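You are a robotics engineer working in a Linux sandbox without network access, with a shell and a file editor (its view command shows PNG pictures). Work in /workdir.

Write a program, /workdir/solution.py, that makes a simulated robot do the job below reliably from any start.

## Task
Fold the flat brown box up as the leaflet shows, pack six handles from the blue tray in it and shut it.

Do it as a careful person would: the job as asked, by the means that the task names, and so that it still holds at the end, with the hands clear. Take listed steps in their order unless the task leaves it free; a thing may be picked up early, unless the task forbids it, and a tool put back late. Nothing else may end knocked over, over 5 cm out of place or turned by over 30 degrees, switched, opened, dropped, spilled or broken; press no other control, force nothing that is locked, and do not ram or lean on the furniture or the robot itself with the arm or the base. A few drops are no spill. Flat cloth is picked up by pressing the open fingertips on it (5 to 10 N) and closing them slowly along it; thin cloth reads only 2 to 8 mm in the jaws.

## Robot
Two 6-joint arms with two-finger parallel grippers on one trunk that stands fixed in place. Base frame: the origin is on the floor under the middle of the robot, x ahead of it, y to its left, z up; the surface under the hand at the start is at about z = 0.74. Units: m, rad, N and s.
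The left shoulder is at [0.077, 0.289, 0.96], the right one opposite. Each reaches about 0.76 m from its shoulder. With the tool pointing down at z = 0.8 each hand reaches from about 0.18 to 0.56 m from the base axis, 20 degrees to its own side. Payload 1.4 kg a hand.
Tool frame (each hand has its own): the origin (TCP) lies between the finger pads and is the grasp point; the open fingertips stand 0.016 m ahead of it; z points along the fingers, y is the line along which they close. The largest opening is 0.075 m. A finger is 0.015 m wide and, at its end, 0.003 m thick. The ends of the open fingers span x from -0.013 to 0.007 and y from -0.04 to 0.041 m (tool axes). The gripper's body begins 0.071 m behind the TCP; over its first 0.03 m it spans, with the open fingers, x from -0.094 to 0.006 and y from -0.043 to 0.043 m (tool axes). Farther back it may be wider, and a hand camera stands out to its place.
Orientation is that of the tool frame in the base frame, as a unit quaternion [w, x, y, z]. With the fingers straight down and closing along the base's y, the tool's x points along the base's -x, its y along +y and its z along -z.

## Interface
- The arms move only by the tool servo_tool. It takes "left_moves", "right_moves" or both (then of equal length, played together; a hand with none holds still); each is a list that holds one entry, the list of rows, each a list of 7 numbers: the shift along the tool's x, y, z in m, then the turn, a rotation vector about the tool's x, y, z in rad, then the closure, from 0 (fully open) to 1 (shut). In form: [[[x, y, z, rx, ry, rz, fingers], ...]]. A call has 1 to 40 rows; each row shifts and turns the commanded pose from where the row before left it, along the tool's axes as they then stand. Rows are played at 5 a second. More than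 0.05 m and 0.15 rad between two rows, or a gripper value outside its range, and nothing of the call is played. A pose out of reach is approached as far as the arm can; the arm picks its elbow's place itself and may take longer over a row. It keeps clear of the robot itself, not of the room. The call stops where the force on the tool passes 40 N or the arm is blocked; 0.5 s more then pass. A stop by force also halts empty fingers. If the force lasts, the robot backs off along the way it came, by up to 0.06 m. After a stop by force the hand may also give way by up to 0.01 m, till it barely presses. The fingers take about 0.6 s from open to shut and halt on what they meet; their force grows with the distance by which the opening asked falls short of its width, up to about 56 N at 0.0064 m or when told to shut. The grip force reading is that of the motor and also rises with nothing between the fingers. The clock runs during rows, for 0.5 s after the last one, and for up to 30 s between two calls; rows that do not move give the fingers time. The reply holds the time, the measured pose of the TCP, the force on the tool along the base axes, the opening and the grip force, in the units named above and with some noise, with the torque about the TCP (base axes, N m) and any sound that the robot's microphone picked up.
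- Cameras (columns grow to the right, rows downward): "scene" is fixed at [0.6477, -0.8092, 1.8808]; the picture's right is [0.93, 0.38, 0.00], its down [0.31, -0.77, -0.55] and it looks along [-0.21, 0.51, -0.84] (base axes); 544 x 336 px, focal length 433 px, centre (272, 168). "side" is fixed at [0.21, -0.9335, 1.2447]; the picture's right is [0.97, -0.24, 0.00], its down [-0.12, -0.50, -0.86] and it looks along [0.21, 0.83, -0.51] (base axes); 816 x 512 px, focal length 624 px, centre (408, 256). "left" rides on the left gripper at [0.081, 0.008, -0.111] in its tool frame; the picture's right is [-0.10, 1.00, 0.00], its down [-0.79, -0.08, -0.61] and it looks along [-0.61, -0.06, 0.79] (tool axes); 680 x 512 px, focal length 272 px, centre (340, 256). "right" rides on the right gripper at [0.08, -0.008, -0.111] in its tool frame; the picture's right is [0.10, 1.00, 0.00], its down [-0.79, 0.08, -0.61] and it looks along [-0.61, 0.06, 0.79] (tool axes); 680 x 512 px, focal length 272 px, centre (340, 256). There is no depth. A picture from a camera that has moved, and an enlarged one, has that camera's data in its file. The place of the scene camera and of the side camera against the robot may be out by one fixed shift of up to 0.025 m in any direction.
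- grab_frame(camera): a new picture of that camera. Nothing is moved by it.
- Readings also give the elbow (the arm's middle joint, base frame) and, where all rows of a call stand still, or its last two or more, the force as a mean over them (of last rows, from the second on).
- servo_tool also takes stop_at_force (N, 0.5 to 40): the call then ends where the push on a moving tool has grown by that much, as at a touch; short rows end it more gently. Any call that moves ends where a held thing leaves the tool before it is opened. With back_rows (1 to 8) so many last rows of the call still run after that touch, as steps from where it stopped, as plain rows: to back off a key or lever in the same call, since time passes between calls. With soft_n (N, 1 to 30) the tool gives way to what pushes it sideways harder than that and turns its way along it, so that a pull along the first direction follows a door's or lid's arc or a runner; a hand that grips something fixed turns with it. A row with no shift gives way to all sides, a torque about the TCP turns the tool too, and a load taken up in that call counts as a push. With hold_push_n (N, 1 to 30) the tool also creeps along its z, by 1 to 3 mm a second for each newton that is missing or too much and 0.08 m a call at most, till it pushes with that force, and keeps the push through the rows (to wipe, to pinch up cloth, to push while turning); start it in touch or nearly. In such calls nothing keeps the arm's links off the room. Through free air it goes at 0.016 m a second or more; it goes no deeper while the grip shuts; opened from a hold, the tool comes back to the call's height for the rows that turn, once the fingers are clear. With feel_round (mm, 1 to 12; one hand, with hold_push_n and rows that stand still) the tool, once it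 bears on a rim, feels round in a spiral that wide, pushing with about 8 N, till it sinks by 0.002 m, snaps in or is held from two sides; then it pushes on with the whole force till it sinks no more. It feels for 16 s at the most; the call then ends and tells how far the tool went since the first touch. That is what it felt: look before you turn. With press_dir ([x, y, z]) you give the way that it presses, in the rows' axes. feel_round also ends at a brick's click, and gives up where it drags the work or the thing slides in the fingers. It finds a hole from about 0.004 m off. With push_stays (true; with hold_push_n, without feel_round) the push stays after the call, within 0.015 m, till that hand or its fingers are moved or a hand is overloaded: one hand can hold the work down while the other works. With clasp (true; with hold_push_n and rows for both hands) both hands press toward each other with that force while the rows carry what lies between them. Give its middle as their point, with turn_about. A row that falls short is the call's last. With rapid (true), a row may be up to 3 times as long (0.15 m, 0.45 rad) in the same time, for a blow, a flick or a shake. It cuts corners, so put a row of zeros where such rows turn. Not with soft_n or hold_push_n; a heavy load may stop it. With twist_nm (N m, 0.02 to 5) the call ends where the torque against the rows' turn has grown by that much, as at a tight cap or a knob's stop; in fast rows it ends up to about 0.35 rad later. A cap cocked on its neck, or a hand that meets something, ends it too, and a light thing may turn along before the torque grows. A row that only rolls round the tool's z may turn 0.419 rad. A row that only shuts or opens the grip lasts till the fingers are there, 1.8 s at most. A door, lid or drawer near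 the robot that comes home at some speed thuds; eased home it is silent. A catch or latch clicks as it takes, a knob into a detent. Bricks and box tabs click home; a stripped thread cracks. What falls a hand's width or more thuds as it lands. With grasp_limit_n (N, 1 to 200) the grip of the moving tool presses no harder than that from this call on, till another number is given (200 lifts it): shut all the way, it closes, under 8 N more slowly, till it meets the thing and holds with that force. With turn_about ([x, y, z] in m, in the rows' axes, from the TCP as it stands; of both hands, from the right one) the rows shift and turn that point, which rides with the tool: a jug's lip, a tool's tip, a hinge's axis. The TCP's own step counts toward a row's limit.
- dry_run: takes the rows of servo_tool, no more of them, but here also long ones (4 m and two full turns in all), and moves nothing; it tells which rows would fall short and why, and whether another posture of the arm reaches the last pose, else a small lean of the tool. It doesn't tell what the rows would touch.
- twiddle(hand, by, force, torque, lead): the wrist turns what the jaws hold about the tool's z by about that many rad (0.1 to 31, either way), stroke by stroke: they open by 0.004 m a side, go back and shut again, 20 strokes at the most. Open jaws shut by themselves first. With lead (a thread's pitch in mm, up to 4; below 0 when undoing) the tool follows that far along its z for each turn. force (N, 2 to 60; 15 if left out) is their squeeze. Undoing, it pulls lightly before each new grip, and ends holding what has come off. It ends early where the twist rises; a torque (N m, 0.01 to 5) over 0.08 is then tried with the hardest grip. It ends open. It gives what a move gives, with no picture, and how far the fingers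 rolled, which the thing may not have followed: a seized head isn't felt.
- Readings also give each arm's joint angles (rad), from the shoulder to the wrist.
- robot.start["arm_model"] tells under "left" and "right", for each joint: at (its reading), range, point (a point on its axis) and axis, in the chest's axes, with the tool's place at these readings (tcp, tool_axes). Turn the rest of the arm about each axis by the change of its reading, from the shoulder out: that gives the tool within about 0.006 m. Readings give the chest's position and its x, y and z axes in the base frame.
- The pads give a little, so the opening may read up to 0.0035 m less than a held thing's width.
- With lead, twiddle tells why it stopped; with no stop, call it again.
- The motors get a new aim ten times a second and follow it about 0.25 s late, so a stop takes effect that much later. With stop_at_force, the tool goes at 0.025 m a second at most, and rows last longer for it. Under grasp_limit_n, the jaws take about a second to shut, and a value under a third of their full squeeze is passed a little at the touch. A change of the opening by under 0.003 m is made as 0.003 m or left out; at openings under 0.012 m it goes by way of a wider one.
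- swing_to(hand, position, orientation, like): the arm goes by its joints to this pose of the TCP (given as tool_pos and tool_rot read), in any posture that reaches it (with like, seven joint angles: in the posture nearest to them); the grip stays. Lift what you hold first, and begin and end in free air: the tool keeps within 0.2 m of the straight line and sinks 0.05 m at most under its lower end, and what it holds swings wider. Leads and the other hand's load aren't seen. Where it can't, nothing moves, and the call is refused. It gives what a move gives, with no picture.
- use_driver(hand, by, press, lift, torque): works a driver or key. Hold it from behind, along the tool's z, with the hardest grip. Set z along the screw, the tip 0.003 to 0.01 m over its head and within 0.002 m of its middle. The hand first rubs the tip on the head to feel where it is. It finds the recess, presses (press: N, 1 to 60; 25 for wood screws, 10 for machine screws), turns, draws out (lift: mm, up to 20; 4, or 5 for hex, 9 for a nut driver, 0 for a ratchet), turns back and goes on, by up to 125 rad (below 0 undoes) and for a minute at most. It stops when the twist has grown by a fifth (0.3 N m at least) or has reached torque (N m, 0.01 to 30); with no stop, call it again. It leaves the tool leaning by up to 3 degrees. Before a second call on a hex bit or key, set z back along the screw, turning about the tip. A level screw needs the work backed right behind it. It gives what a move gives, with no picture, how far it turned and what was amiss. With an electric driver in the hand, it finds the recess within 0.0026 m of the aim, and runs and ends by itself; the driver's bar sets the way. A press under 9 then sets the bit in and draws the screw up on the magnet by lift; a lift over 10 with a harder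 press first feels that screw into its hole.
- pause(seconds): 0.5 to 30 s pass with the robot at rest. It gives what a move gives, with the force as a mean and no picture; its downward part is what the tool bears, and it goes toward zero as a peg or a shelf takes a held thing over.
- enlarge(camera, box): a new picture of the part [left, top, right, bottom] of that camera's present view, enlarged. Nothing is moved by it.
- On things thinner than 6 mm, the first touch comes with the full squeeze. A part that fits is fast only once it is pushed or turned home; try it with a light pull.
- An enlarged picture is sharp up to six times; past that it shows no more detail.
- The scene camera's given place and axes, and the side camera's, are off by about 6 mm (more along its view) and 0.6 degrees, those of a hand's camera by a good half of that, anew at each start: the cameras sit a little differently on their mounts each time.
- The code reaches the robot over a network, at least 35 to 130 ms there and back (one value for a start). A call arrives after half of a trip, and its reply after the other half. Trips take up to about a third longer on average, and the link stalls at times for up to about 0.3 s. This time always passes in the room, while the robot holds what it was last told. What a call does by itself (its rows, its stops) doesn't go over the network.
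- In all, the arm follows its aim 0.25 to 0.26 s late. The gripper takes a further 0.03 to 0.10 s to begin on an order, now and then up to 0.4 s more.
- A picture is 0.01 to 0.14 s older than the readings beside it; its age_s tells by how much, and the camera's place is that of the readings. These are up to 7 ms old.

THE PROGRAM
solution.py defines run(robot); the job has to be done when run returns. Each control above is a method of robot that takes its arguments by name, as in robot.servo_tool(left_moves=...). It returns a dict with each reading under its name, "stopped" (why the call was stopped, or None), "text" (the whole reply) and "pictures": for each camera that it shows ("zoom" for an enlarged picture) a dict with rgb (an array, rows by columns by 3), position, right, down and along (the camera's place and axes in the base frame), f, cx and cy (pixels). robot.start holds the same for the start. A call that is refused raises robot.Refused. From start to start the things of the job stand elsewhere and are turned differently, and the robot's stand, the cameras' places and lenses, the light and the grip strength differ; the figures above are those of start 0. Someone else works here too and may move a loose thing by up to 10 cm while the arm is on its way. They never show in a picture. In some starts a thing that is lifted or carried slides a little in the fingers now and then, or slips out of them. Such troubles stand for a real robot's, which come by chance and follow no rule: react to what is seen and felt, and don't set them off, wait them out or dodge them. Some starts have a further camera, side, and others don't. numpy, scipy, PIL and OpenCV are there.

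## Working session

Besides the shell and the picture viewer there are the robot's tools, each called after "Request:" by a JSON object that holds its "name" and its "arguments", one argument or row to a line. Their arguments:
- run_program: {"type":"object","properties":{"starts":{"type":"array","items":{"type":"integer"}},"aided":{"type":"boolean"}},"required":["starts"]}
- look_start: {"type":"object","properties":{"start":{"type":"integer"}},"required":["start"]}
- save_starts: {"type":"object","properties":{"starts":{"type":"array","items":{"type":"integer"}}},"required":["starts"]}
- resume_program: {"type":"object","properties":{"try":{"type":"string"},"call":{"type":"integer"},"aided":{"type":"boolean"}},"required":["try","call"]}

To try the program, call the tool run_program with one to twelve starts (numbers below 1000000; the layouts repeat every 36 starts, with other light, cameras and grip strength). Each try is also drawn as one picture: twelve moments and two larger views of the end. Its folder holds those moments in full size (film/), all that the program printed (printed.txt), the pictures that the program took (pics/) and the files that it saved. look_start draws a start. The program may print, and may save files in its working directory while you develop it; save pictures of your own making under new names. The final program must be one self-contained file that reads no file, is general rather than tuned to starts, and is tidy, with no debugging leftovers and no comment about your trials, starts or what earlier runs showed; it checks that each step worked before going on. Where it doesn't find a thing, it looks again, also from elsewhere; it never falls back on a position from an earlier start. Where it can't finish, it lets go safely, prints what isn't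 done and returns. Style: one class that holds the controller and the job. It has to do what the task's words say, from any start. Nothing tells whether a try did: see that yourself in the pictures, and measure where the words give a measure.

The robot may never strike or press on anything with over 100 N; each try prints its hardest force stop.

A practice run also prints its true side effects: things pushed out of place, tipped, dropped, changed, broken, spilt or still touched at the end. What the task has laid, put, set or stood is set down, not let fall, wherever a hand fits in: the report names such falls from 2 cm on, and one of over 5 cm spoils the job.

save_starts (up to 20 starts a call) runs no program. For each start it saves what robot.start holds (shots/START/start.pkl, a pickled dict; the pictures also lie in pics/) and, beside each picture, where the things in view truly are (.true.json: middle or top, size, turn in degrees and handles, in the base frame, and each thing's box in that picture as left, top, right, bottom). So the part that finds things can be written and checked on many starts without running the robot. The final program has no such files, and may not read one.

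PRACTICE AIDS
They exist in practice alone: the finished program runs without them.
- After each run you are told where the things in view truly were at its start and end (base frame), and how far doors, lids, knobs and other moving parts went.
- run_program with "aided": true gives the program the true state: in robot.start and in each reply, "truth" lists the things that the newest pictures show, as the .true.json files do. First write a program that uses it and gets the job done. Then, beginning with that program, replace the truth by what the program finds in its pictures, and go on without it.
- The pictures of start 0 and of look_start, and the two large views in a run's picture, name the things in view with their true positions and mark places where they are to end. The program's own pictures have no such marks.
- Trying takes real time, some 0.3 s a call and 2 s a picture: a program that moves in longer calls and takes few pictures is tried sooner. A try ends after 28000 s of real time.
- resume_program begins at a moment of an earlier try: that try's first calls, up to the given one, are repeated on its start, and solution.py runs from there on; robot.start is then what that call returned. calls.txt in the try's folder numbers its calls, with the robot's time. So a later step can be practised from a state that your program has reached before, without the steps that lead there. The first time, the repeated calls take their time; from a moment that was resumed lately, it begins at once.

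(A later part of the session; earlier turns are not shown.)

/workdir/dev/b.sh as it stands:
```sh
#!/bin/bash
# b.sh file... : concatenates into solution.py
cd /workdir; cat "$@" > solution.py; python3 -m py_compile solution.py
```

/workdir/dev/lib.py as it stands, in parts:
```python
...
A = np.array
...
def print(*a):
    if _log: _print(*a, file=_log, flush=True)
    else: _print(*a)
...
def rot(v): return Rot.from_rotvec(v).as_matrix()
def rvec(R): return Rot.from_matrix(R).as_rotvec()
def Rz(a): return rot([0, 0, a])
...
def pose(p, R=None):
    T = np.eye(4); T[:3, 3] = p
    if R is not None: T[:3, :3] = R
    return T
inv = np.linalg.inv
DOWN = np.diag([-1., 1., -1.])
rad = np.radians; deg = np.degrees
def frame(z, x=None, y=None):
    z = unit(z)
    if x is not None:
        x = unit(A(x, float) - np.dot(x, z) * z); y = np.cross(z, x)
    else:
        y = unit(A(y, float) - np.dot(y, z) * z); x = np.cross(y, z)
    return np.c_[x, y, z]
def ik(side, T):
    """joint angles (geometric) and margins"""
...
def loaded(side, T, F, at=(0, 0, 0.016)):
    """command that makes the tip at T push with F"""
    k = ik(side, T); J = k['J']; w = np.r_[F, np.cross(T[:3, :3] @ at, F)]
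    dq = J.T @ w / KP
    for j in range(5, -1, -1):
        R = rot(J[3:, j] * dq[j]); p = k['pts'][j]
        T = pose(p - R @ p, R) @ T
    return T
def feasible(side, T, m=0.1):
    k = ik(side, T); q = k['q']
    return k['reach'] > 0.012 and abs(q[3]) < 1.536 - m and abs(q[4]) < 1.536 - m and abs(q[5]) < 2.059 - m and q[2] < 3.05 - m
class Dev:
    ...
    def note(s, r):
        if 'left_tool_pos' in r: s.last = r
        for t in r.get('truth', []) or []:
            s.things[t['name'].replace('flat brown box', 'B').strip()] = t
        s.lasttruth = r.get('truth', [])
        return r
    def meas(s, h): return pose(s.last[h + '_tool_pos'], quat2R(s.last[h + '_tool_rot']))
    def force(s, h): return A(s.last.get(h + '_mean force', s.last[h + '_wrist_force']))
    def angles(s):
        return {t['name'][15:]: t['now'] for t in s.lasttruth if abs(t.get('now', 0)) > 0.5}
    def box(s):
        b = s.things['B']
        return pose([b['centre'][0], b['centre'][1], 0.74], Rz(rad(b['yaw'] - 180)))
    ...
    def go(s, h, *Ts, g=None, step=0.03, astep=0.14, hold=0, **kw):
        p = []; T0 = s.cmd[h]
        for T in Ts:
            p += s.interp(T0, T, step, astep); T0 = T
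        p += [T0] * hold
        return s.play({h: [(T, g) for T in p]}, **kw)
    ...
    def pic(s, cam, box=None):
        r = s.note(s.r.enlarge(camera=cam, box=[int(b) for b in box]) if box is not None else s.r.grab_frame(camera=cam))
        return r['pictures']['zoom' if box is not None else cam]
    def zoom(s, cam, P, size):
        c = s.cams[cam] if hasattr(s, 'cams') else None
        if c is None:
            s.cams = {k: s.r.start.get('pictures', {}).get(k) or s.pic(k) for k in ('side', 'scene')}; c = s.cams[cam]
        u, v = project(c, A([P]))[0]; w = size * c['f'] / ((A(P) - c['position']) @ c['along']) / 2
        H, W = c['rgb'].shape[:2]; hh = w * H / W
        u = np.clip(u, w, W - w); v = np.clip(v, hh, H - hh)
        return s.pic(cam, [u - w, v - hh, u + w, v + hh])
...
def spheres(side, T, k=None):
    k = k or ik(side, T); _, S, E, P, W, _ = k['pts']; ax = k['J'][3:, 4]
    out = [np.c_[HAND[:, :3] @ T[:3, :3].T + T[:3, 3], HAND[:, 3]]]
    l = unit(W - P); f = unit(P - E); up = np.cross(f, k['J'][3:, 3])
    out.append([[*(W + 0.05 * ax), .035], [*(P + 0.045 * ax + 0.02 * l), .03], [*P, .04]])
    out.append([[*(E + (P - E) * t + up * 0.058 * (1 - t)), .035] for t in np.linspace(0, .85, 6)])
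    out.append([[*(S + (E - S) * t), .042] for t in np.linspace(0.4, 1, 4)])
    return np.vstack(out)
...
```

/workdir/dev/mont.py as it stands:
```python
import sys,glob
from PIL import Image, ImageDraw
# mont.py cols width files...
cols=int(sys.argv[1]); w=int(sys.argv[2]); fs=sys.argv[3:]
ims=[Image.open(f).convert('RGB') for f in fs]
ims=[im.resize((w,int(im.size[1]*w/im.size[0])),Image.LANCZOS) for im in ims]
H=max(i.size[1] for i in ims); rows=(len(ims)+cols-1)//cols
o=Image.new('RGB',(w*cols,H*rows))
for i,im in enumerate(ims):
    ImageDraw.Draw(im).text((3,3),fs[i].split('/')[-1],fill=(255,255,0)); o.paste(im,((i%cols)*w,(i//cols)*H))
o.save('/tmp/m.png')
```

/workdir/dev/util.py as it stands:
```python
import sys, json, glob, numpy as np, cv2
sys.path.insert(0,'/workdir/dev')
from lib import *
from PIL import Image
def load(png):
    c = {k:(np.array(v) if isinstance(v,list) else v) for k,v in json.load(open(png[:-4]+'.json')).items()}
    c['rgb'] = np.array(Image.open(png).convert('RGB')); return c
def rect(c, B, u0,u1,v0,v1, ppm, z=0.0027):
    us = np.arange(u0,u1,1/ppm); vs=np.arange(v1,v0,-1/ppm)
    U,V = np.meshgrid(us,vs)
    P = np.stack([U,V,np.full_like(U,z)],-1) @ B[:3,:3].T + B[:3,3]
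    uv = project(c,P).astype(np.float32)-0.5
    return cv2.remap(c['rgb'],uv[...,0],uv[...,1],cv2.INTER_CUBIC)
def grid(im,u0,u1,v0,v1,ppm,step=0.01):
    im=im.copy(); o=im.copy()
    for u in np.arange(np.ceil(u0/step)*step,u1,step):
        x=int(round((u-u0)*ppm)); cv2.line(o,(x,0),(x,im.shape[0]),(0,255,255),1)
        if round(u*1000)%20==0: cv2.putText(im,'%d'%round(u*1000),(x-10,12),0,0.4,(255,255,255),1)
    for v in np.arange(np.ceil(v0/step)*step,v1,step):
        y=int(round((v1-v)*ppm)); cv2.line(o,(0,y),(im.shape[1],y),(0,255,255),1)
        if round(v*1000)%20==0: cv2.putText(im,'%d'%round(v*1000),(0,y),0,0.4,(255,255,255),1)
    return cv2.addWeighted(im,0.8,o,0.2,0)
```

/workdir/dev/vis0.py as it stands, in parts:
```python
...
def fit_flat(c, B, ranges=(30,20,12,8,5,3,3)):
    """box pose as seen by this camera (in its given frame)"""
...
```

```bash
cd /workdir; cat > /tmp/lay.py <<'EOF'
import sys; sys.path.insert(0,'/workdir/dev')
from util import *
exec(open('/workdir/dev/vis0.py').read())
tiles=[]; L={}
for s in range(20):
    th={}
    for f in glob.glob(f'shots/{s}/pics/*.true.json'):
        for t in json.load(open(f))['things']: th.setdefault(t['name'],t)
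    b=th['flat brown box']; tr=th['blue tray']; lf=th.get('box leaflet')
    print(s, b['centre'][:2], (b['yaw'])%360-180, 'tray', tr['centre'][:2], tr['yaw'], 'leaf', lf and (lf['centre'],lf['yaw'],lf['size']), [k for k in th if not k.startswith('flat') and k not in('handle','blue tray','box leaflet')])
    L[s]=(b['centre'][0],b['centre'][1],b['yaw']%360-180)
    c=load(f'shots/{s}/pics/000_scene.png')
    im=rect(c,pose([0,0,0.74],Rz(-np.pi/2)),-0.45,0.75,0.0,0.9,330)
    for sh in (0.3,-0.3):
        for r in (0.55,): cv2.circle(im,(int((-sh+0.45)*330),int((0.9-0.06)*330)),int(r*330),(0,255,0),1)
    cv2.putText(im,str(s),(5,25),0,0.9,(255,255,0),2); tiles.append(im[:296,:395])
Image.fromarray(np.vstack([np.hstack(tiles[i:i+5]) for i in range(0,20,5)])).save('/tmp/m.png')
json.dump(L,open('/workdir/dev/layouts.json','w'))
EOF
python3 /tmp/lay.py
```

```text
0 [0.385, -0.231] 0.0 tray [0.46, 0.066] 65.0 leaf None []Traceback (most recent call last):
  File "/tmp/lay.py", line 9, in <module>
    b=th['flat brown box']; tr=th['blue tray']; lf=th.get('box leaflet')
                               ~~^^^^^^^^^^^^^
KeyError: 'blue tray'
```

View /tmp/m.png

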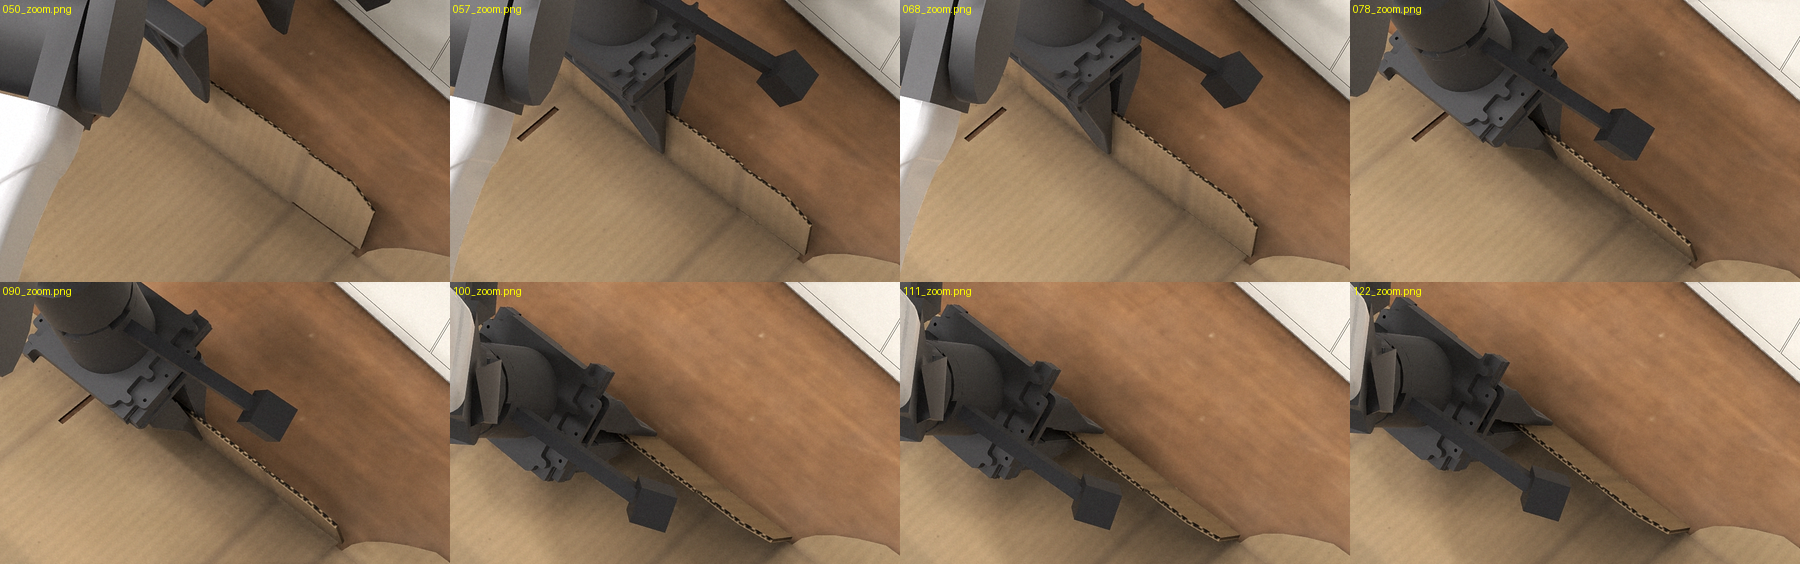

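```bash
cd /workdir; sed -i "s/tr=th\['blue tray'\]/tr=th.get('blue tray',{'centre':[0,0],'yaw':0})/" /tmp/lay.py; python3 /tmp/lay.py
```

```text
0 [0.385, -0.231] 0.0 tray [0.46, 0.066] 65.0 leaf None []
1 [0.52, -0.174] -9.0 tray [0, 0] 0 leaf None []
2 [0.499, -0.175] -13.0 tray [0, 0] 0 leaf None []
3 [0.418, -0.295] 0.0 tray [0, 0] 0 leaf None []
4 [0.368, -0.062] -18.0 tray [0.473, 0.252] -86.0 leaf None []
5 [0.43, -0.17] 0.0 tray [0, 0] 0 leaf None []
6 [0.475, -0.174] 19.0 tray [0, 0] 0 leaf None []
7 [0.405, -0.168] 13.0 tray [0.463, 0.102] 84.0 leaf None []
8 [0.441, -0.203] -14.0 tray [0, 0] 0 leaf None []
9 [0.412, -0.144] -23.0 tray [0, 0] 0 leaf None []
10 [0.405, -0.232] -9.0 tray [0.517, 0.026] 83.0 leaf None []
11 [0.354, -0.103] 3.0 tray [0, 0] 0 leaf None []
12 [0.395, -0.096] 4.0 tray [0.492, 0.187] -93.0 leaf None []
13 [0.506, -0.15] -13.0 tray [0.565, 0.143] -82.0 leaf None []
14 [0.506, -0.101] -3.0 tray [0, 0] 0 leaf None []
15 [0.403, -0.123] 8.0 tray [0.442, 0.165] -106.0 leaf None []
16 [0.447, -0.228] -13.0 tray [0.461, 0.097] -94.0 leaf None []
17 [0.473, -0.205] 3.0 tray [0, 0] 0 leaf None []
18 [0.377, -0.239] 3.0 tray [0.396, 0.103] -85.0 leaf None []
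19 [0.409, -0.238] 22.0 tray [0.484, 0.107] 77.0 leaf None []
```

View /tmp/m.png

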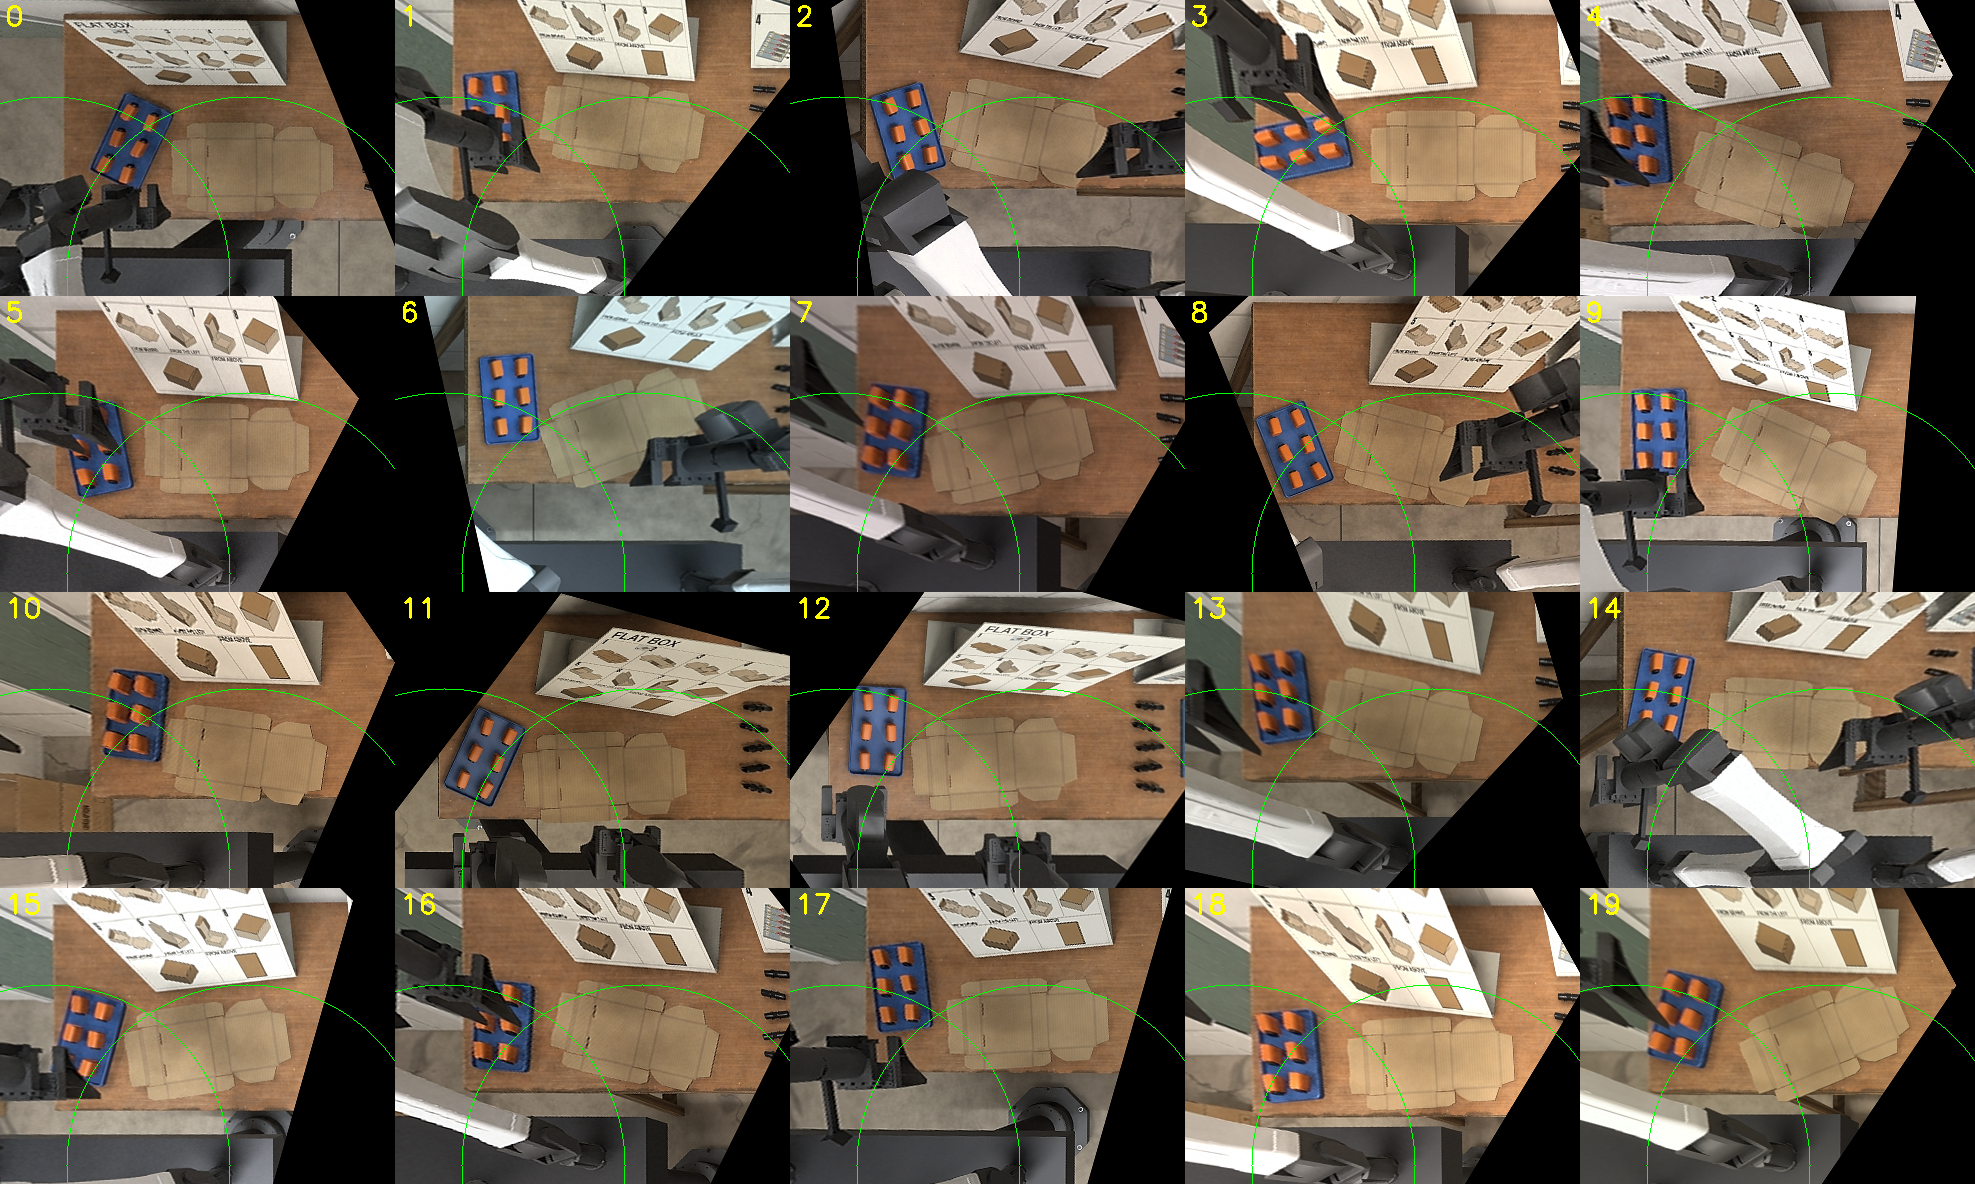

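```bash
cd /workdir; cat > /tmp/feas.py <<'EOF'
import sys; sys.path.insert(0,'/workdir/dev')
from util import *
TIP = pose([0,0,-0.016])
def H(u,v,ang): return pose([u,v,0],Rz(rad(ang)))
HS = dict(far=H(.0865,0,0), near=H(-.0865,0,180), nwing=H(-.0815,-.21,180), fwing=H(.0815,-.21,0), flap=H(0,-.266,-90), inner=H(0,.128,90))
def T(Hf, roll, al, sg, x=0, z=0.005):
    R = rot([0,-rad(roll),0]) @ rot([rad(al),0,0]) @ frame([0,0,-1],x=[0,sg,0])
    return Hf@pose([x,0,z],R)@TIP
def ok(h,T):
    if not feasible(h,T,0.08): return False
    s=spheres(h,T); return (s[3:,2]-s[3:,3]).min()>0.742 and not ((s[:,0]-s[:,3]<0.16)&(s[:,2]-s[:,3]<0.88)).any()
for name in HS:
  print(name)
  for yaw in (0,15,-15):
    for x in (0.36,0.41,0.46):
        row=[]
        for y in (-0.08,-0.16,-0.23,-0.3):
            B=pose([x,y,0.74],Rz(rad(yaw))); res=[]
            for h in ('right',):
              for al in (0,15,-15,30,-30,45,-45):
                for sg in (1,-1):
                    m=-9
                    for r in range(0,66,5):
                        if ok(h,T(B@HS[name],r,al,sg)): m=r
                        else: break
                    res.append((m,-abs(al),al,sg))
            r0=max(r for r in res if r[2]==0); rb=max(res)
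            row.append('%3d(%+d) %3d(%+3d,%+d)'%(r0[0],r0[3],rb[0],rb[2],rb[3]))
        print('  yaw',yaw,'x',x,' | '.join(row))
EOF
python3 /tmp/feas.py
```

```text
far
  yaw 0 x 0.36  60(-1)  60( +0,-1) |  60(+1)  60( +0,+1) |  60(-1)  60( +0,-1) |  55(+1)  60(+30,-1)
  yaw 0 x 0.41  60(-1)  60( +0,-1) |  60(+1)  60( +0,+1) |  60(+1)  60( +0,+1) |  60(+1)  60( +0,+1)
  yaw 0 x 0.46  60(+1)  60( +0,+1) |  60(+1)  60( +0,+1) |  60(+1)  60( +0,+1) |  60(+1)  60( +0,+1)
  yaw 15 x 0.36  60(+1)  60( +0,+1) |  60(+1)  60( +0,+1) |  55(+1)  60(+30,-1) |  60(+1)  60( +0,+1)
  yaw 15 x 0.41  60(+1)  60( +0,+1) |  60(+1)  60( +0,+1) |  60(+1)  60( +0,+1) |  60(+1)  60( +0,+1)
  yaw 15 x 0.46  -9(+1)  -9( +0,+1) |  60(+1)  60( +0,+1) |  60(+1)  60( +0,+1) |  60(+1)  60( +0,+1)
  yaw -15 x 0.36  60(-1)  60( +0,-1) |  60(-1)  60( +0,-1) |  60(-1)  60( +0,-1) |  60(-1)  60( +0,-1)
  yaw -15 x 0.41  60(-1)  60( +0,-1) |  60(-1)  60( +0,-1) |  60(+1)  60( +0,+1) |  60(+1)  60( +0,+1)
  yaw -15 x 0.46  -9(+1)  60(+15,-1) |  60(-1)  60( +0,-1) |  60(+1)  60( +0,+1) |  60(+1)  60( +0,+1)
near
  yaw 0 x 0.36  45(+1)  55(-30,+1) |  50(+1)  55(-15,-1) |  55(-1)  55( +0,-1) |  50(+1)  55(+15,+1)
  yaw 0 x 0.41  35(+1)  55(-45,+1) |  45(-1)  50(-15,-1) |  45(-1)  45( +0,-1) |  45(+1)  45( +0,+1)
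  yaw 0 x 0.46  25(+1)  45(-45,+1) |  35(-1)  45(-45,+1) |  35(+1)  40(-15,-1) |  35(+1)  35( +0,+1)
  yaw 15 x 0.36  45(-1)  50(-15,-1) |  50(-1)  50( +0,-1) |  50(+1)  50( +0,+1) |  55(+1)  55( +0,+1)
  yaw 15 x 0.41  35(+1)  40(-15,-1) |  40(+1)  40( +0,+1) |  45(+1)  45( +0,+1) |  45(+1)  50(+15,+1)
  yaw 15 x 0.46  30(-1)  35(-30,-1) |  30(+1)  35(-15,-1) |  35(+1)  35( +0,+1) |  40(+1)  40( +0,+1)
  yaw -15 x 0.36  50(+1)  60(-15,+1) |  50(+1)  60(-15,+1) |  50(+1)  60(-30,+1) |  55(-1)  55( +0,-1)
  yaw -15 x 0.41  40(+1)  60(-30,+1) |  40(+1)  55(-30,+1) |  45(+1)  55(-15,-1) |  45(+1)  50(-15,-1)
  yaw -15 x 0.46  25(+1)  55(-45,+1) |  35(+1)  55(-45,+1) |  35(+1)  50(-45,+1) |  40(-1)  40( +0,-1)
nwing
  yaw 0 x 0.36  50(+1)  55(-15,-1) |  50(+1)  55(+15,+1) |  45(-1)  55(+15,+1) |  45(-1)  55(+30,-1)
  yaw 0 x 0.41  45(+1)  45( +0,+1) |  45(+1)  45( +0,+1) |  40(+1)  50(+45,-1) |  35(-1)  55(+45,-1)
  yaw 0 x 0.46  35(+1)  35( +0,+1) |  35(+1)  35( +0,+1) |  35(+1)  40(+15,+1) |  25(-1)  45(+45,-1)
  yaw 15 x 0.36  45(+1)  45( +0,+1) |  40(-1)  55(+45,-1) |  40(-1)  55(+30,-1) |  35(-1)  60(+30,-1)
  yaw 15 x 0.41  35(+1)  40(+15,+1) |  35(+1)  50(+45,-1) |  30(-1)  55(+45,-1) |  25(-1)  55(+45,-1)
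  yaw 15 x 0.46  30(+1)  35(+30,+1) |  30(+1)  40(+45,-1) |  20(-1)  45(+45,-1) |  15(-1)  55(+45,-1)
  yaw -15 x 0.36  60(+1)  60( +0,+1) |  60(+1)  60( +0,+1) |  55(+1)  60(+30,-1) |  50(+1)  55(+15,+1)
  yaw -15 x 0.41  55(-1)  55( +0,-1) |  50(+1)  55(-15,-1) |  50(+1)  50( +0,+1) |  45(+1)  50(+15,+1)
  yaw -15 x 0.46  45(+1)  50(-15,-1) |  45(-1)  45( +0,-1) |  40(+1)  40( +0,+1) |  35(+1)  40(+15,+1)
fwing
  yaw 0 x 0.36  55(+1)  60(-30,+1) |  60(+1)  60( +0,+1) |  60(+1)  60( +0,+1) |  60(+1)  60( +0,+1)
  yaw 0 x 0.41  60(+1)  60( +0,+1) |  60(+1)  60( +0,+1) |  60(+1)  60( +0,+1) |  60(+1)  60( +0,+1)
  yaw 0 x 0.46  60(+1)  60( +0,+1) |  60(+1)  60( +0,+1) |  60(+1)  60( +0,+1) |  60(-1)  60( +0,-1)
  yaw 15 x 0.36  60(+1)  60( +0,+1) |  60(+1)  60( +0,+1) |  60(+1)  60( +0,+1) |  60(+1)  60( +0,+1)
  yaw 15 x 0.41  60(+1)  60( +0,+1) |  60(+1)  60( +0,+1) |  60(+1)  60( +0,+1) |  -9(+1)  60(-15,+1)
  yaw 15 x 0.46  -9(+1)  -9( +0,+1) |  60(-1)  60( +0,-1) |  -9(+1)  60(-30,+1) |  -9(+1)  60(-30,+1)
  yaw -15 x 0.36  50(-1)  55(-15,-1) |  50(-1)  55(-15,-1) |  50(-1)  55(-15,-1) |  55(-1)  55( +0,-1)
  yaw -15 x 0.41  60(-1)  60( +0,-1) |  55(+1)  60(-30,+1) |  60(+1)  60( +0,+1) |  60(+1)  60( +0,+1)
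  yaw -15 x 0.46  60(+1)  60( +0,+1) |  60(+1)  60( +0,+1) |  60(+1)  60( +0,+1) |  60(+1)  60( +0,+1)
flap
  yaw 0 x 0.36  60(-1)  60( +0,-1) |  60(-1)  60( +0,-1) |  60(-1)  60( +0,-1) |  60(-1)  60( +0,-1)
  yaw 0 x 0.41  60(-1)  60( +0,-1) |  60(-1)  60( +0,-1) |  60(-1)  60( +0,-1) |  60(-1)  60( +0,-1)
  yaw 0 x 0.46  60(-1)  60( +0,-1) |  60(-1)  60( +0,-1) |  60(-1)  60( +0,-1) |  60(-1)  60( +0,-1)
  yaw 15 x 0.36  60(-1)  60( +0,-1) |  60(-1)  60( +0,-1) |  60(-1)  60( +0,-1) |  60(-1)  60( +0,-1)
  yaw 15 x 0.41  60(-1)  60( +0,-1) |  60(-1)  60( +0,-1) |  60(-1)  60( +0,-1) |  -9(+1)  60(+15,-1)
  yaw 15 x 0.46  60(-1)  60( +0,-1) |  60(-1)  60( +0,-1) |  -9(+1)  60(+15,-1) |  -9(+1)  60(+15,-1)
  yaw -15 x 0.36  60(-1)  60( +0,-1) |  60(-1)  60( +0,-1) |  60(-1)  60( +0,-1) |  60(-1)  60( +0,-1)
  yaw -15 x 0.41  60(-1)  60( +0,-1) |  60(-1)  60( +0,-1) |  60(-1)  60( +0,-1) |  60(-1)  60( +0,-1)
  yaw -15 x 0.46  60(-1)  60( +0,-1) |  60(-1)  60( +0,-1) |  60(-1)  60( +0,-1) |  60(-1)  60( +0,-1)
inner
  yaw 0 x 0.36  60(+1)  60( +0,+1) |  60(+1)  60( +0,+1) |  60(+1)  60( +0,+1) |  60(+1)  60( +0,+1)
  yaw 0 x 0.41  -9(+1)  60(-15,+1) |  60(+1)  60( +0,+1) |  60(+1)  60( +0,+1) |  60(+1)  60( +0,+1)
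  yaw 0 x 0.46  -9(+1)  60(-15,+1) |  60(+1)  60( +0,+1) |  60(+1)  60( +0,+1) |  60(+1)  60( +0,+1)
  yaw 15 x 0.36  60(+1)  60( +0,+1) |  60(+1)  60( +0,+1) |  60(+1)  60( +0,+1) |  60(+1)  60( +0,+1)
  yaw 15 x 0.41  60(+1)  60( +0,+1) |  60(+1)  60( +0,+1) |  60(+1)  60( +0,+1) |  60(+1)  60( +0,+1)
  yaw 15 x 0.46  -9(+1)  60(-15,+1) |  60(+1)  60( +0,+1) |  60(+1)  60( +0,+1) |  60(+1)  60( +0,+1)
  yaw -15 x 0.36  60(+1)  60( +0,+1) |  60(+1)  60( +0,+1) |  60(+1)  60( +0,+1) |  60(+1)  60( +0,+1)
  yaw -15 x 0.41  -9(+1)  60(-15,+1) |  60(+1)  60( +0,+1) |  60(+1)  60( +0,+1) |  60(+1)  60( +0,+1)
  yaw -15 x 0.46  -9(+1)  60(-30,+1) |  -9(+1)  60(-15,+1) |  60(+1)  60( +0,+1) |  60(+1)  60( +0,+1)
```

```bash
cd /workdir; cat >> dev/lib.py <<'EOF'
def fk(side, q):
    az,q2,q3,q4,q5,q6 = q
    e = A([np.cos(az), np.sin(az), 0]); n = A([-e[1], e[0], 0]); dirn = lambda a: np.sin(a)*e + np.cos(a)*A([0,0,1.])
    l = dirn(q2+q3+q4)
    W = A([0.06, 0.3 if side=='left' else -0.3, 0.96]) + 0.02*e + 0.264*dirn(q2) + 0.2523*dirn(q2+q3-0.2405) + 0.074*l
    z = np.cos(q5)*l + np.sin(q5)*n; x = rot(z*q6) @ np.cross(n, l)
    return pose(W + 0.1665*z + 0.044*x, np.c_[x, np.cross(z,x), z])
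EOF
cat > dev/ex.py <<'EOF'
TIP = pose([0,0,-0.016]); TH=0.0027
def Hf(u,v,ang): return pose([u,v,0],Rz(rad(ang)))
def tool(roll, al, sg): return rot([0,-rad(roll),0]) @ rot([rad(al),0,0]) @ frame([0,0,-1],x=[0,sg,0])
class Ex(Dev):
    def __init__(s, robot):
        super().__init__(robot)
        s.corr = {'right':(A([-.0022,.002,.0005]), rot(rad([0,0.1,1.9]))), 'left':(np.zeros(3),np.eye(3))}
        s.park = {h: pose([0.28,y,0.95],DOWN) for h,y in (('left',0.25),('right',-0.35))}
        s.pic('scene'); s.B = s.box()
    def upd(s): s.B = s.box()
    def cal(s, h):
        c = s.pic(h); s.upd(); B2, n, m = fit_flat(c, s.B); E = s.B @ inv(B2); M = s.meas(h); Tt = E @ M
        print('fit', h, n, round(m,2), 'err mm', np.round((Tt-M)[:3,3]*1000,1), 'deg', np.round(deg(rvec(E[:3,:3])),1))
        s.corr[h] = (Tt-M)[:3,3], E[:3,:3]
    def C(s, h, T, F=(0,0,0), at=(0,0,0.016)):
        dp,dR = s.corr[h]; T = s.B@T@TIP
        return loaded(h, pose(T[:3,3]-dp, dR.T@T[:3,:3]), s.B[:3,:3]@A(F,float), at=at)
    def tip(s, h):
        dp,dR = s.corr[h]; M = s.meas(h)
        return inv(s.B) @ pose(M[:3,3]+dp, dR@M[:3,:3]) @ inv(TIP)
    def st(s, h, tag=''):
        b = s.things['B']
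        print('%-9s'%tag, h[0], 't%.0f'%s.last['clock'], 'n',len(s.hist), 'tip', np.round(s.tip(h)[:3,3]*1000), 'F', np.round(s.B[:3,:3].T@s.force(h)), 'gap %.1f grip %.0f'%(s.last[h+'_finger_gap']*1000, s.last[h+'_grasp_force']), 'box', b['centre'], b['yaw'], b['tilt'], {k:v for k,v in s.angles().items() if abs(v)>1.5})
    def see(s, P, size=0.3, cam='side'): return s.zoom(cam, (s.B@np.r_[P,1])[:3], size)
    def travel(s, h, T, g=None, hold=1):
        q0, q1 = ik(h, s.cmd[h])['q'], ik(h, T)['q']
        if not feasible(h,T,0.03): print('INFEASIBLE', h, q1, ik(h,T)['reach'])
        n = 2
        while True:
            P = [fk(h, q0+(q1-q0)*k/n) for k in range(n+1)]
            z0,z1 = s.cmd[h][2,3],T[2,3]
            for k,p in enumerate(P): p[2,3] = max(p[2,3], z0+(z1-z0)*k/n)
            P[-1] = T
            if all(np.linalg.norm((inv(a)@b)[:3,3])<0.045 and np.linalg.norm(rvec((inv(a)@b)[:3,:3]))<0.145 for a,b in zip(P,P[1:])): break
            n += 1
        return s.go(h, *P[1:], g=g, step=0.049, astep=0.149, hold=hold)
    def wait(s, t): s.note(s.r.pause(seconds=t))
    def ang(s, name): return s.things['B '+name]['now']
    def fold(s, h, H, L, names, sg, al=0, top=55, a=0.010, rolls=(28,32,32), N=18, Pz=22, hold=6):
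        def P(w, roll, z=TH, x=-a):
            e = A([np.cos(rad(roll)),0,np.sin(rad(roll))]); return H@pose(A([x,0,z])+e*w/2, tool(roll,al,sg))
        def C(w, roll, z=TH, F=0, x=-a):
            T = P(w,roll,z,x); return s.C(h, T, [0,0,-F], at=np.r_[T[:3,:3].T@((H@[x,0,z,1])[:3]-T[:3,3])]+[0,0,0.016] if roll>0 else (0,0,0.016))
        G = lambda w: 1-min(w,0.075)/0.075
        W = L+a+0.009; Z=(H@[0.01,0,0.02,1])[:3]
        s.upd(); s.travel(h, C(W,-3,0.07), g=G(W)); s.see(Z); s.upd()
        s.go(h, C(W,-3,0.012), hold=1); s.go(h, C(W,-3,0.004), C(W,-3,F=Pz), step=0.015, hold=1); s.st(h,'press')
        for rr in rolls:
            f0 = rad(sum(s.ang(n) for n in names)); hh = L*np.sin(f0); w0 = a+L*np.cos(f0)-0.003
            if f0>rad(26): break
            s.go(h, C(w0,-3,F=Pz), g=1, hold=3, grasp_limit_n=N); s.st(h,'shut')
            path=[]
            for r in np.linspace(-3,rr,5)[1:]:
                w = a*np.cos(rad(r))+np.sqrt(L*L-(hh+a*np.sin(rad(r)))**2)-0.003; path.append(C(w,r,F=Pz))
            s.go(h,*path); s.st(h,'rolled'); s.wait(3); s.st(h,'held'); s.see(Z)
            s.go(h, C(W,rr,F=Pz*.7), g=G(W), hold=1); s.go(h, C(W,-3,F=Pz), hold=1); s.st(h,'back')
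        s.go(h, C(0.04,-3,F=Pz), C(0.025,0,F=Pz), C(0.012,5,F=Pz/2), g=1, grasp_limit_n=30); s.st(h,'close')
        s.go(h, C(0.003,5,0.005,3,x=-0.002), hold=2); s.st(h,'pinched'); s.upd()
        s.go(h, C(0.003,top,0.005,3,x=-0.006)); s.wait(hold); s.st(h,'over'); s.see(Z)
        s.go(h, C(0.003,-3,0.006,0,x=-0.001)); s.go(h, C(0.03,-3,0.008,0,x=-0.014), g=G(0.03), hold=1); s.go(h, C(0.03,-3,0.08,0,x=-0.014)); s.st(h,'away'); s.upd()
EOF
cat > dev/e8.py <<'EOF'
def run(robot):
    d = Ex(robot)
    d.travel('left', d.C('left', pose([0,0.1,0.06], Rz(-0.8)@frame([0,-0.3,-1],x=[0,1,0])@Rz(0))), hold=2) if False else None
    d.travel('right', d.park['right'])
    d.travel('left', d.C('left', pose([0,0.06,0.06], frame([0.1,-0.2,-1],x=[0,1,0]))), hold=2); d.cal('left')
    d.travel('left', d.park['left'])
    d.fold('right', Hf(.0865,0,0), .048, ['left side'], -1, top=58)
    d.fold('right', Hf(-.0865,0,180), .048, ['right side'], 1, top=45)
EOF
dev/b.sh dev/lib.py dev/vis0.py dev/ex.py dev/e8.py; cat > /tmp/t.py <<'EOF'
import sys; sys.path.insert(0,'/workdir/dev')
from util import *
for h in ('left','right'):
    q=A([0.3,0.4,1.5,0.9,0.4,-1.]); print(ik(h,fk(h,q))['q'])
EOF
python3 /tmp/t.py; cat > dev/last.sh <<'EOF'
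#!/bin/bash
# last.sh cols width [pattern]
cd /workdir; R=$(ls -d runs/* | tail -1); cat $R/log.txt; python3 dev/mont.py ${1:-4} ${2:-450} $R/pics/${3:-*zoom}.png
EOF
chmod +x dev/last.sh
```

```text
[ 0.3  0.4  1.5  0.9  0.4 -1. ]
[ 0.3  0.4  1.5  0.9  0.4 -1. ]
```

Request:
{"name": "run_program", "arguments": {
  "starts": [12],
  "aided": true
}}

```text
start 12: the program ran to its end; ended at 111 s after 65 calls; force stops 1, the hardest at 40 N; side effects: none; picture: runs/017_start12/film.png
truly, at the start (base frame, m): flat brown box middle [0.395, -0.096, 0.741], turned -176.0 degrees; handle middle [0.409, 0.228, 0.757], turned -89.0 degrees; flat brown box inside top [0.395, -0.097, 0.743], turned -176.0 degrees; handle middle [0.579, 0.219, 0.757], turned -85.0 degrees; handle middle [0.405, 0.156, 0.757], turned -99.0 degrees; handle middle [0.49, 0.152, 0.757], turned -88.0 degrees; handle middle [0.494, 0.224, 0.757], turned -96.0 degrees; handle middle [0.575, 0.147, 0.757], turned -95.0 degrees; flat brown box right front ear middle [0.278, 0.0, 0.741], turned to -0.0 degrees (shut 90.0, open 0.0); flat brown box right side middle [0.284, -0.103, 0.741], turned to 0.0 degrees (shut 90.0, open 0.0); flat brown box front wall middle [0.388, 0.005, 0.741], turned to -0.0 degrees (shut 90.0, open 0.0); flat brown box wall top middle [0.386, 0.032, 0.741], turned to -0.0 degrees (shut 90.0, open 0.0); flat brown box inner wall middle [0.385, 0.059, 0.741], turned to 0.0 degrees (shut 90.0, open 0.0); blue tray middle [0.492, 0.187, 0.746], turned -93.0 degrees; flat brown box right back ear middle [0.291, -0.203, 0.741], turned to 0.0 degrees (shut 90.0, open 0.0); flat brown box back wall middle [0.401, -0.196, 0.741], turned to -0.0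 degrees (shut 90.0, open 0.0)
truly, at the end (base frame, m): flat brown box middle [0.411, -0.101, 0.742], turned 179.0 degrees; handle middle [0.409, 0.228, 0.757], turned -89.0 degrees; flat brown box inside top [0.411, -0.103, 0.743], turned 179.0 degrees; handle middle [0.579, 0.219, 0.757], turned -85.0 degrees; handle middle [0.405, 0.156, 0.757], turned -99.0 degrees; handle middle [0.49, 0.152, 0.757], turned -88.0 degrees; handle middle [0.494, 0.224, 0.757], turned -96.0 degrees; handle middle [0.575, 0.147, 0.757], turned -95.0 degrees; flat brown box right side middle [0.318, -0.101, 0.765], turned to 73.2 degrees (shut 90.0, open 0.0); flat brown box right back ear middle [0.317, -0.201, 0.764], turned to -0.0 degrees (shut 90.0, open 0.0); flat brown box right front ear middle [0.319, 0.002, 0.764], turned to -0.0 degrees (shut 90.0, open 0.0); flat brown box back wall middle [0.41, -0.202, 0.742], turned to -0.0 degrees (shut 90.0, open 0.0); flat brown box front wall middle [0.412, -0.001, 0.742], turned to 0.2 degrees (shut 90.0, open 0.0); flat brown box wall top middle [0.413, 0.027, 0.742], turned to -0.1 degrees (shut 90.0, open 0.0); flat brown box left side middle [0.5, -0.102, 0.766], turned to 84.2 degrees (shut 90.0, open 0.0); flat brown box inner wall middle [0.413, 0.054, 0.742], turned to -0.0 degrees (shut 90.0, open 0.0)
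truly, parts that move: flat brown box right front ear turns from 90 (shut) to 0 (open) degrees: -0 at the start, -0 to 0.2 on the way, -0 at the end; flat brown box right side turns from 90 (shut) to 0 (open) degrees: 0 at the start, 0 to 125.9 on the way, 73.2 at the end; flat brown box front wall turns from 90 (shut) to 0 (open) degrees: -0 at the start, -0 to 0.8 on the way, 0.2 at the end; flat brown box wall top turns from 90 (shut) to 0 (open) degrees: -0 at the start, -0.1 to -0 on the way, -0.1 at the end; flat brown box inner wall turns from 90 (shut) to 0 (open) degrees: 0 at the start, 0 to 0 on the way, -0 at the end; flat brown box right back ear turns from 90 (shut) to 0 (open) degrees: 0 at the start, 0 to 0.1 on the way, -0 at the end; flat brown box back wall turns from 90 (shut) to 0 (open) degrees: -0 at the start, -0.2 to 0.6 on the way, -0 at the end; flat brown box right lid wing turns from 90 (shut) to 0 (open) degrees: 0 at the start, 0 to 0 on the way, 0 at the end
```

```bash
cd /workdir; dev/last.sh
```

```text
fit left 152 0.24 err mm [ 0.9  2.2 -5.7] deg [ 1.8 -1.1 -0.1]
INFEASIBLE right [ 0.5096  1.2889  0.4012  1.4966  0.023  -1.0983] 0.0016646183002601012
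press     r t16 n 6 tip [108.   2.  -1.] F [-3.  0. 21.] gap 66.6 grip 0 box [0.395, -0.096, 0.741] -176.0 0 {}
shut      r t18 n 7 tip [102.   4.  -1.] F [ 2.  0. 21.] gap 54.1 grip 14 box [0.396, -0.096, 0.741] -176.0 0 {}
rolled    r t19 n 8 tip [99.  2.  9.] F [ 2.  1. 19.] gap 46.6 grip 6 box [0.395, -0.096, 0.741] -176.0 0 {'left side': 32.8}
held      r t23 n 8 tip [99.  4. 10.] F [ 2. -0. 19.] gap 43.2 grip 15 box [0.394, -0.096, 0.741] -176.0 0 {'left side': 31.0}
back      r t26 n 10 tip [115.   3.  -0.] F [ 1. -1. 22.] gap 67.0 grip 0 box [0.393, -0.096, 0.742] -176.0 0 {'left side': 8.8}
shut      r t28 n 11 tip [105.   2.   0.] F [ 1.  0. 21.] gap 44.5 grip 15 box [0.393, -0.096, 0.741] -176.0 0 {'left side': 8.3}
rolled    r t30 n 12 tip [96.  4. 10.] F [ 2. -0. 20.] gap 44.2 grip 15 box [0.393, -0.096, 0.741] -176.0 0 {'left side': 43.1}
held      r t34 n 12 tip [96.  4. 10.] F [ 1. -0. 19.] gap 44.2 grip 15 box [0.393, -0.096, 0.741] -176.0 0 {'left side': 43.2}
back      r t37 n 14 tip [115.   3.   0.] F [ 0. -1. 20.] gap 67.0 grip 0 box [0.393, -0.096, 0.742] -176.0 0 {'left side': 16.8}
shut      r t39 n 15 tip [103.   4.  -0.] F [ 2.  0. 21.] gap 43.9 grip 10 box [0.393, -0.096, 0.742] -176.0 0 {'left side': 16.4}
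rolled    r t40 n 16 tip [96.  2. 10.] F [ 1.  1. 19.] gap 42.8 grip 14 box [0.393, -0.096, 0.741] -176.0 0 {'left side': 51.6}
held      r t44 n 16 tip [96.  3. 10.] F [ 1. -0. 20.] gap 42.8 grip 15 box [0.393, -0.096, 0.741] -176.0 0 {'left side': 51.6}
back      r t47 n 18 tip [114.   3.  -0.] F [ 0. -1. 20.] gap 66.6 grip 0 box [0.393, -0.096, 0.741] -176.0 0 {'left side': 21.7}
close     r t48 n 19 tip [103.   5.  10.] F [ 5.  1. 10.] gap 36.7 grip 10 box [0.391, -0.096, 0.741] -176.0 0 {'left side': 30.8}
pinched   r t50 n 20 tip [103.   4.  23.] F [-0. -1.  7.] gap 17.3 grip 18 box [0.39, -0.097, 0.741] -176.0 0 {'left side': 48.3}
over      r t58 n 21 tip [88.  7. 20.] F [-1.  0.  6.] gap 3.1 grip 27 box [0.423, -0.091, 0.741] -177.0 0 {'left side': 145.6, 'left back ear': -20.9, 'left front ear': -20.6}
away      r t63 n 24 tip [88. -3. 76.] F [-0.  0.  1.] gap 30.3 grip 0 box [0.405, -0.097, 0.741] -173.0 0 {'left side': 84.8, 'left back ear': -6.9, 'left front ear': -6.7}
press     r t68 n 27 tip [-113.    2.    1.] F [ 1. -0. 22.] gap 67.0 grip 0 box [0.405, -0.097, 0.741] -173.0 0 {}
shut      r t69 n 28 tip [-110.    1.    1.] F [-3.  1. 21.] gap 59.2 grip 15 box [0.403, -0.098, 0.741] -173.0 0 {'left side': 84.7}
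rolled    r t70 n 29 tip [-105.   -0.   17.] F [-5. -2. 21.] gap 53.4 grip 5 box [0.403, -0.098, 0.741] -173.0 0 {'right side': 37.9, 'left side': 84.7}
held      r t74 n 29 tip [-109.    0.   15.] F [-2.  0. 21.] gap 43.5 grip 15 box [0.406, -0.097, 0.741] -174.0 0 {'right side': 31.6, 'left side': 84.5}
back      r t77 n 31 tip [-124.   -6.    2.] F [-3.  1. 25.] gap 67.0 grip 0 box [0.406, -0.097, 0.742] -174.0 0 {'right side': 9.3}
shut      r t79 n 32 tip [-113.   -7.    1.] F [-4. -0. 24.] gap 44.5 grip 15 box [0.406, -0.097, 0.742] -174.0 0 {'right side': 9.0, 'left side': 84.5}
rolled    r t81 n 33 tip [-107.   -8.   16.] F [-5. -3. 22.] gap 44.2 grip 15 box [0.406, -0.097, 0.741] -174.0 0 {'right side': 45.1, 'left side': 84.5}
held      r t84 n 33 tip [-107.   -8.   16.] F [-0. -0. 21.] gap 44.2 grip 15 box [0.406, -0.097, 0.741] -174.0 0 {'right side': 45.1, 'left side': 84.5}
back      r t87 n 35 tip [-124.   -7.    2.] F [-5. -0. 24.] gap 66.6 grip 0 box [0.406, -0.097, 0.742] -174.0 0 {'right side': 16.2}
shut      r t88 n 36 tip [-114.   -7.    1.] F [-5. -0. 25.] gap 46.9 grip 0 box [0.406, -0.097, 0.742] -174.0 0 {'right side': 16.2, 'left side': 84.5}
rolled    r t90 n 37 tip [-106.   -7.   16.] F [ 1. -1. 19.] gap 42.8 grip 15 box [0.406, -0.097, 0.741] -174.0 0 {'right side': 52.3, 'left side': 84.5}
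held      r t93 n 37 tip [-106.   -7.   16.] F [-1. -0. 21.] gap 42.8 grip 14 box [0.406, -0.097, 0.741] -174.0 0 {'right side': 52.3, 'left side': 84.5}
back      r t96 n 39 tip [-122.   -7.    1.] F [-4.  1. 22.] gap 66.6 grip 0 box [0.406, -0.097, 0.741] -174.0 0 {'right side': 22.1}
close     r t98 n 40 tip [-109.   -7.   11.] F [-2.  2. 14.] gap 37.1 grip 15 box [0.41, -0.098, 0.741] -174.0 0 {'right side': 29.1, 'left side': 84.4}
pinched   r t99 n 41 tip [-110.   -8.   19.] F [-3.  0. 12.] gap 23.5 grip 24 box [0.41, -0.098, 0.741] -174.0 0 {'right side': 38.6, 'left side': 84.4}
NOTE ['right hand out of reach, approached as far as the arm can: row 5 (row 5: joint 4 at its end (1 is at the shoulder); short by 0.003 m and 0.052 rad)', 'stops so far: 1, the hardest at 40 N', 'stopped in row 5 (right hand): the force on the tool passed its limit at 40 N (the readings are from after the stop); the commanded pose is now the measured one']
over      r t107 n 42 tip [-95. -11.  40.] F [-0. -1.  1.] gap 2.4 grip 28 box [0.385, -0.107, 0.745] -177.0 2 {'right side': 125.9, 'left side': 84.3, 'left back ear': -6.9}
NOTE ['stops so far: 1, the hardest at 40 N']
NOTE ['stops so far: 1, the hardest at 40 N']
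NOTE ['stops so far: 1, the hardest at 40 N']
away      r t111 n 45 tip [-86.   3.  72.] F [-0. -0. -1.] gap 30.3 grip 0 box [0.411, -0.101, 0.742] 179.0 0 {'right side': 73.2, 'left side': 84.2}
```

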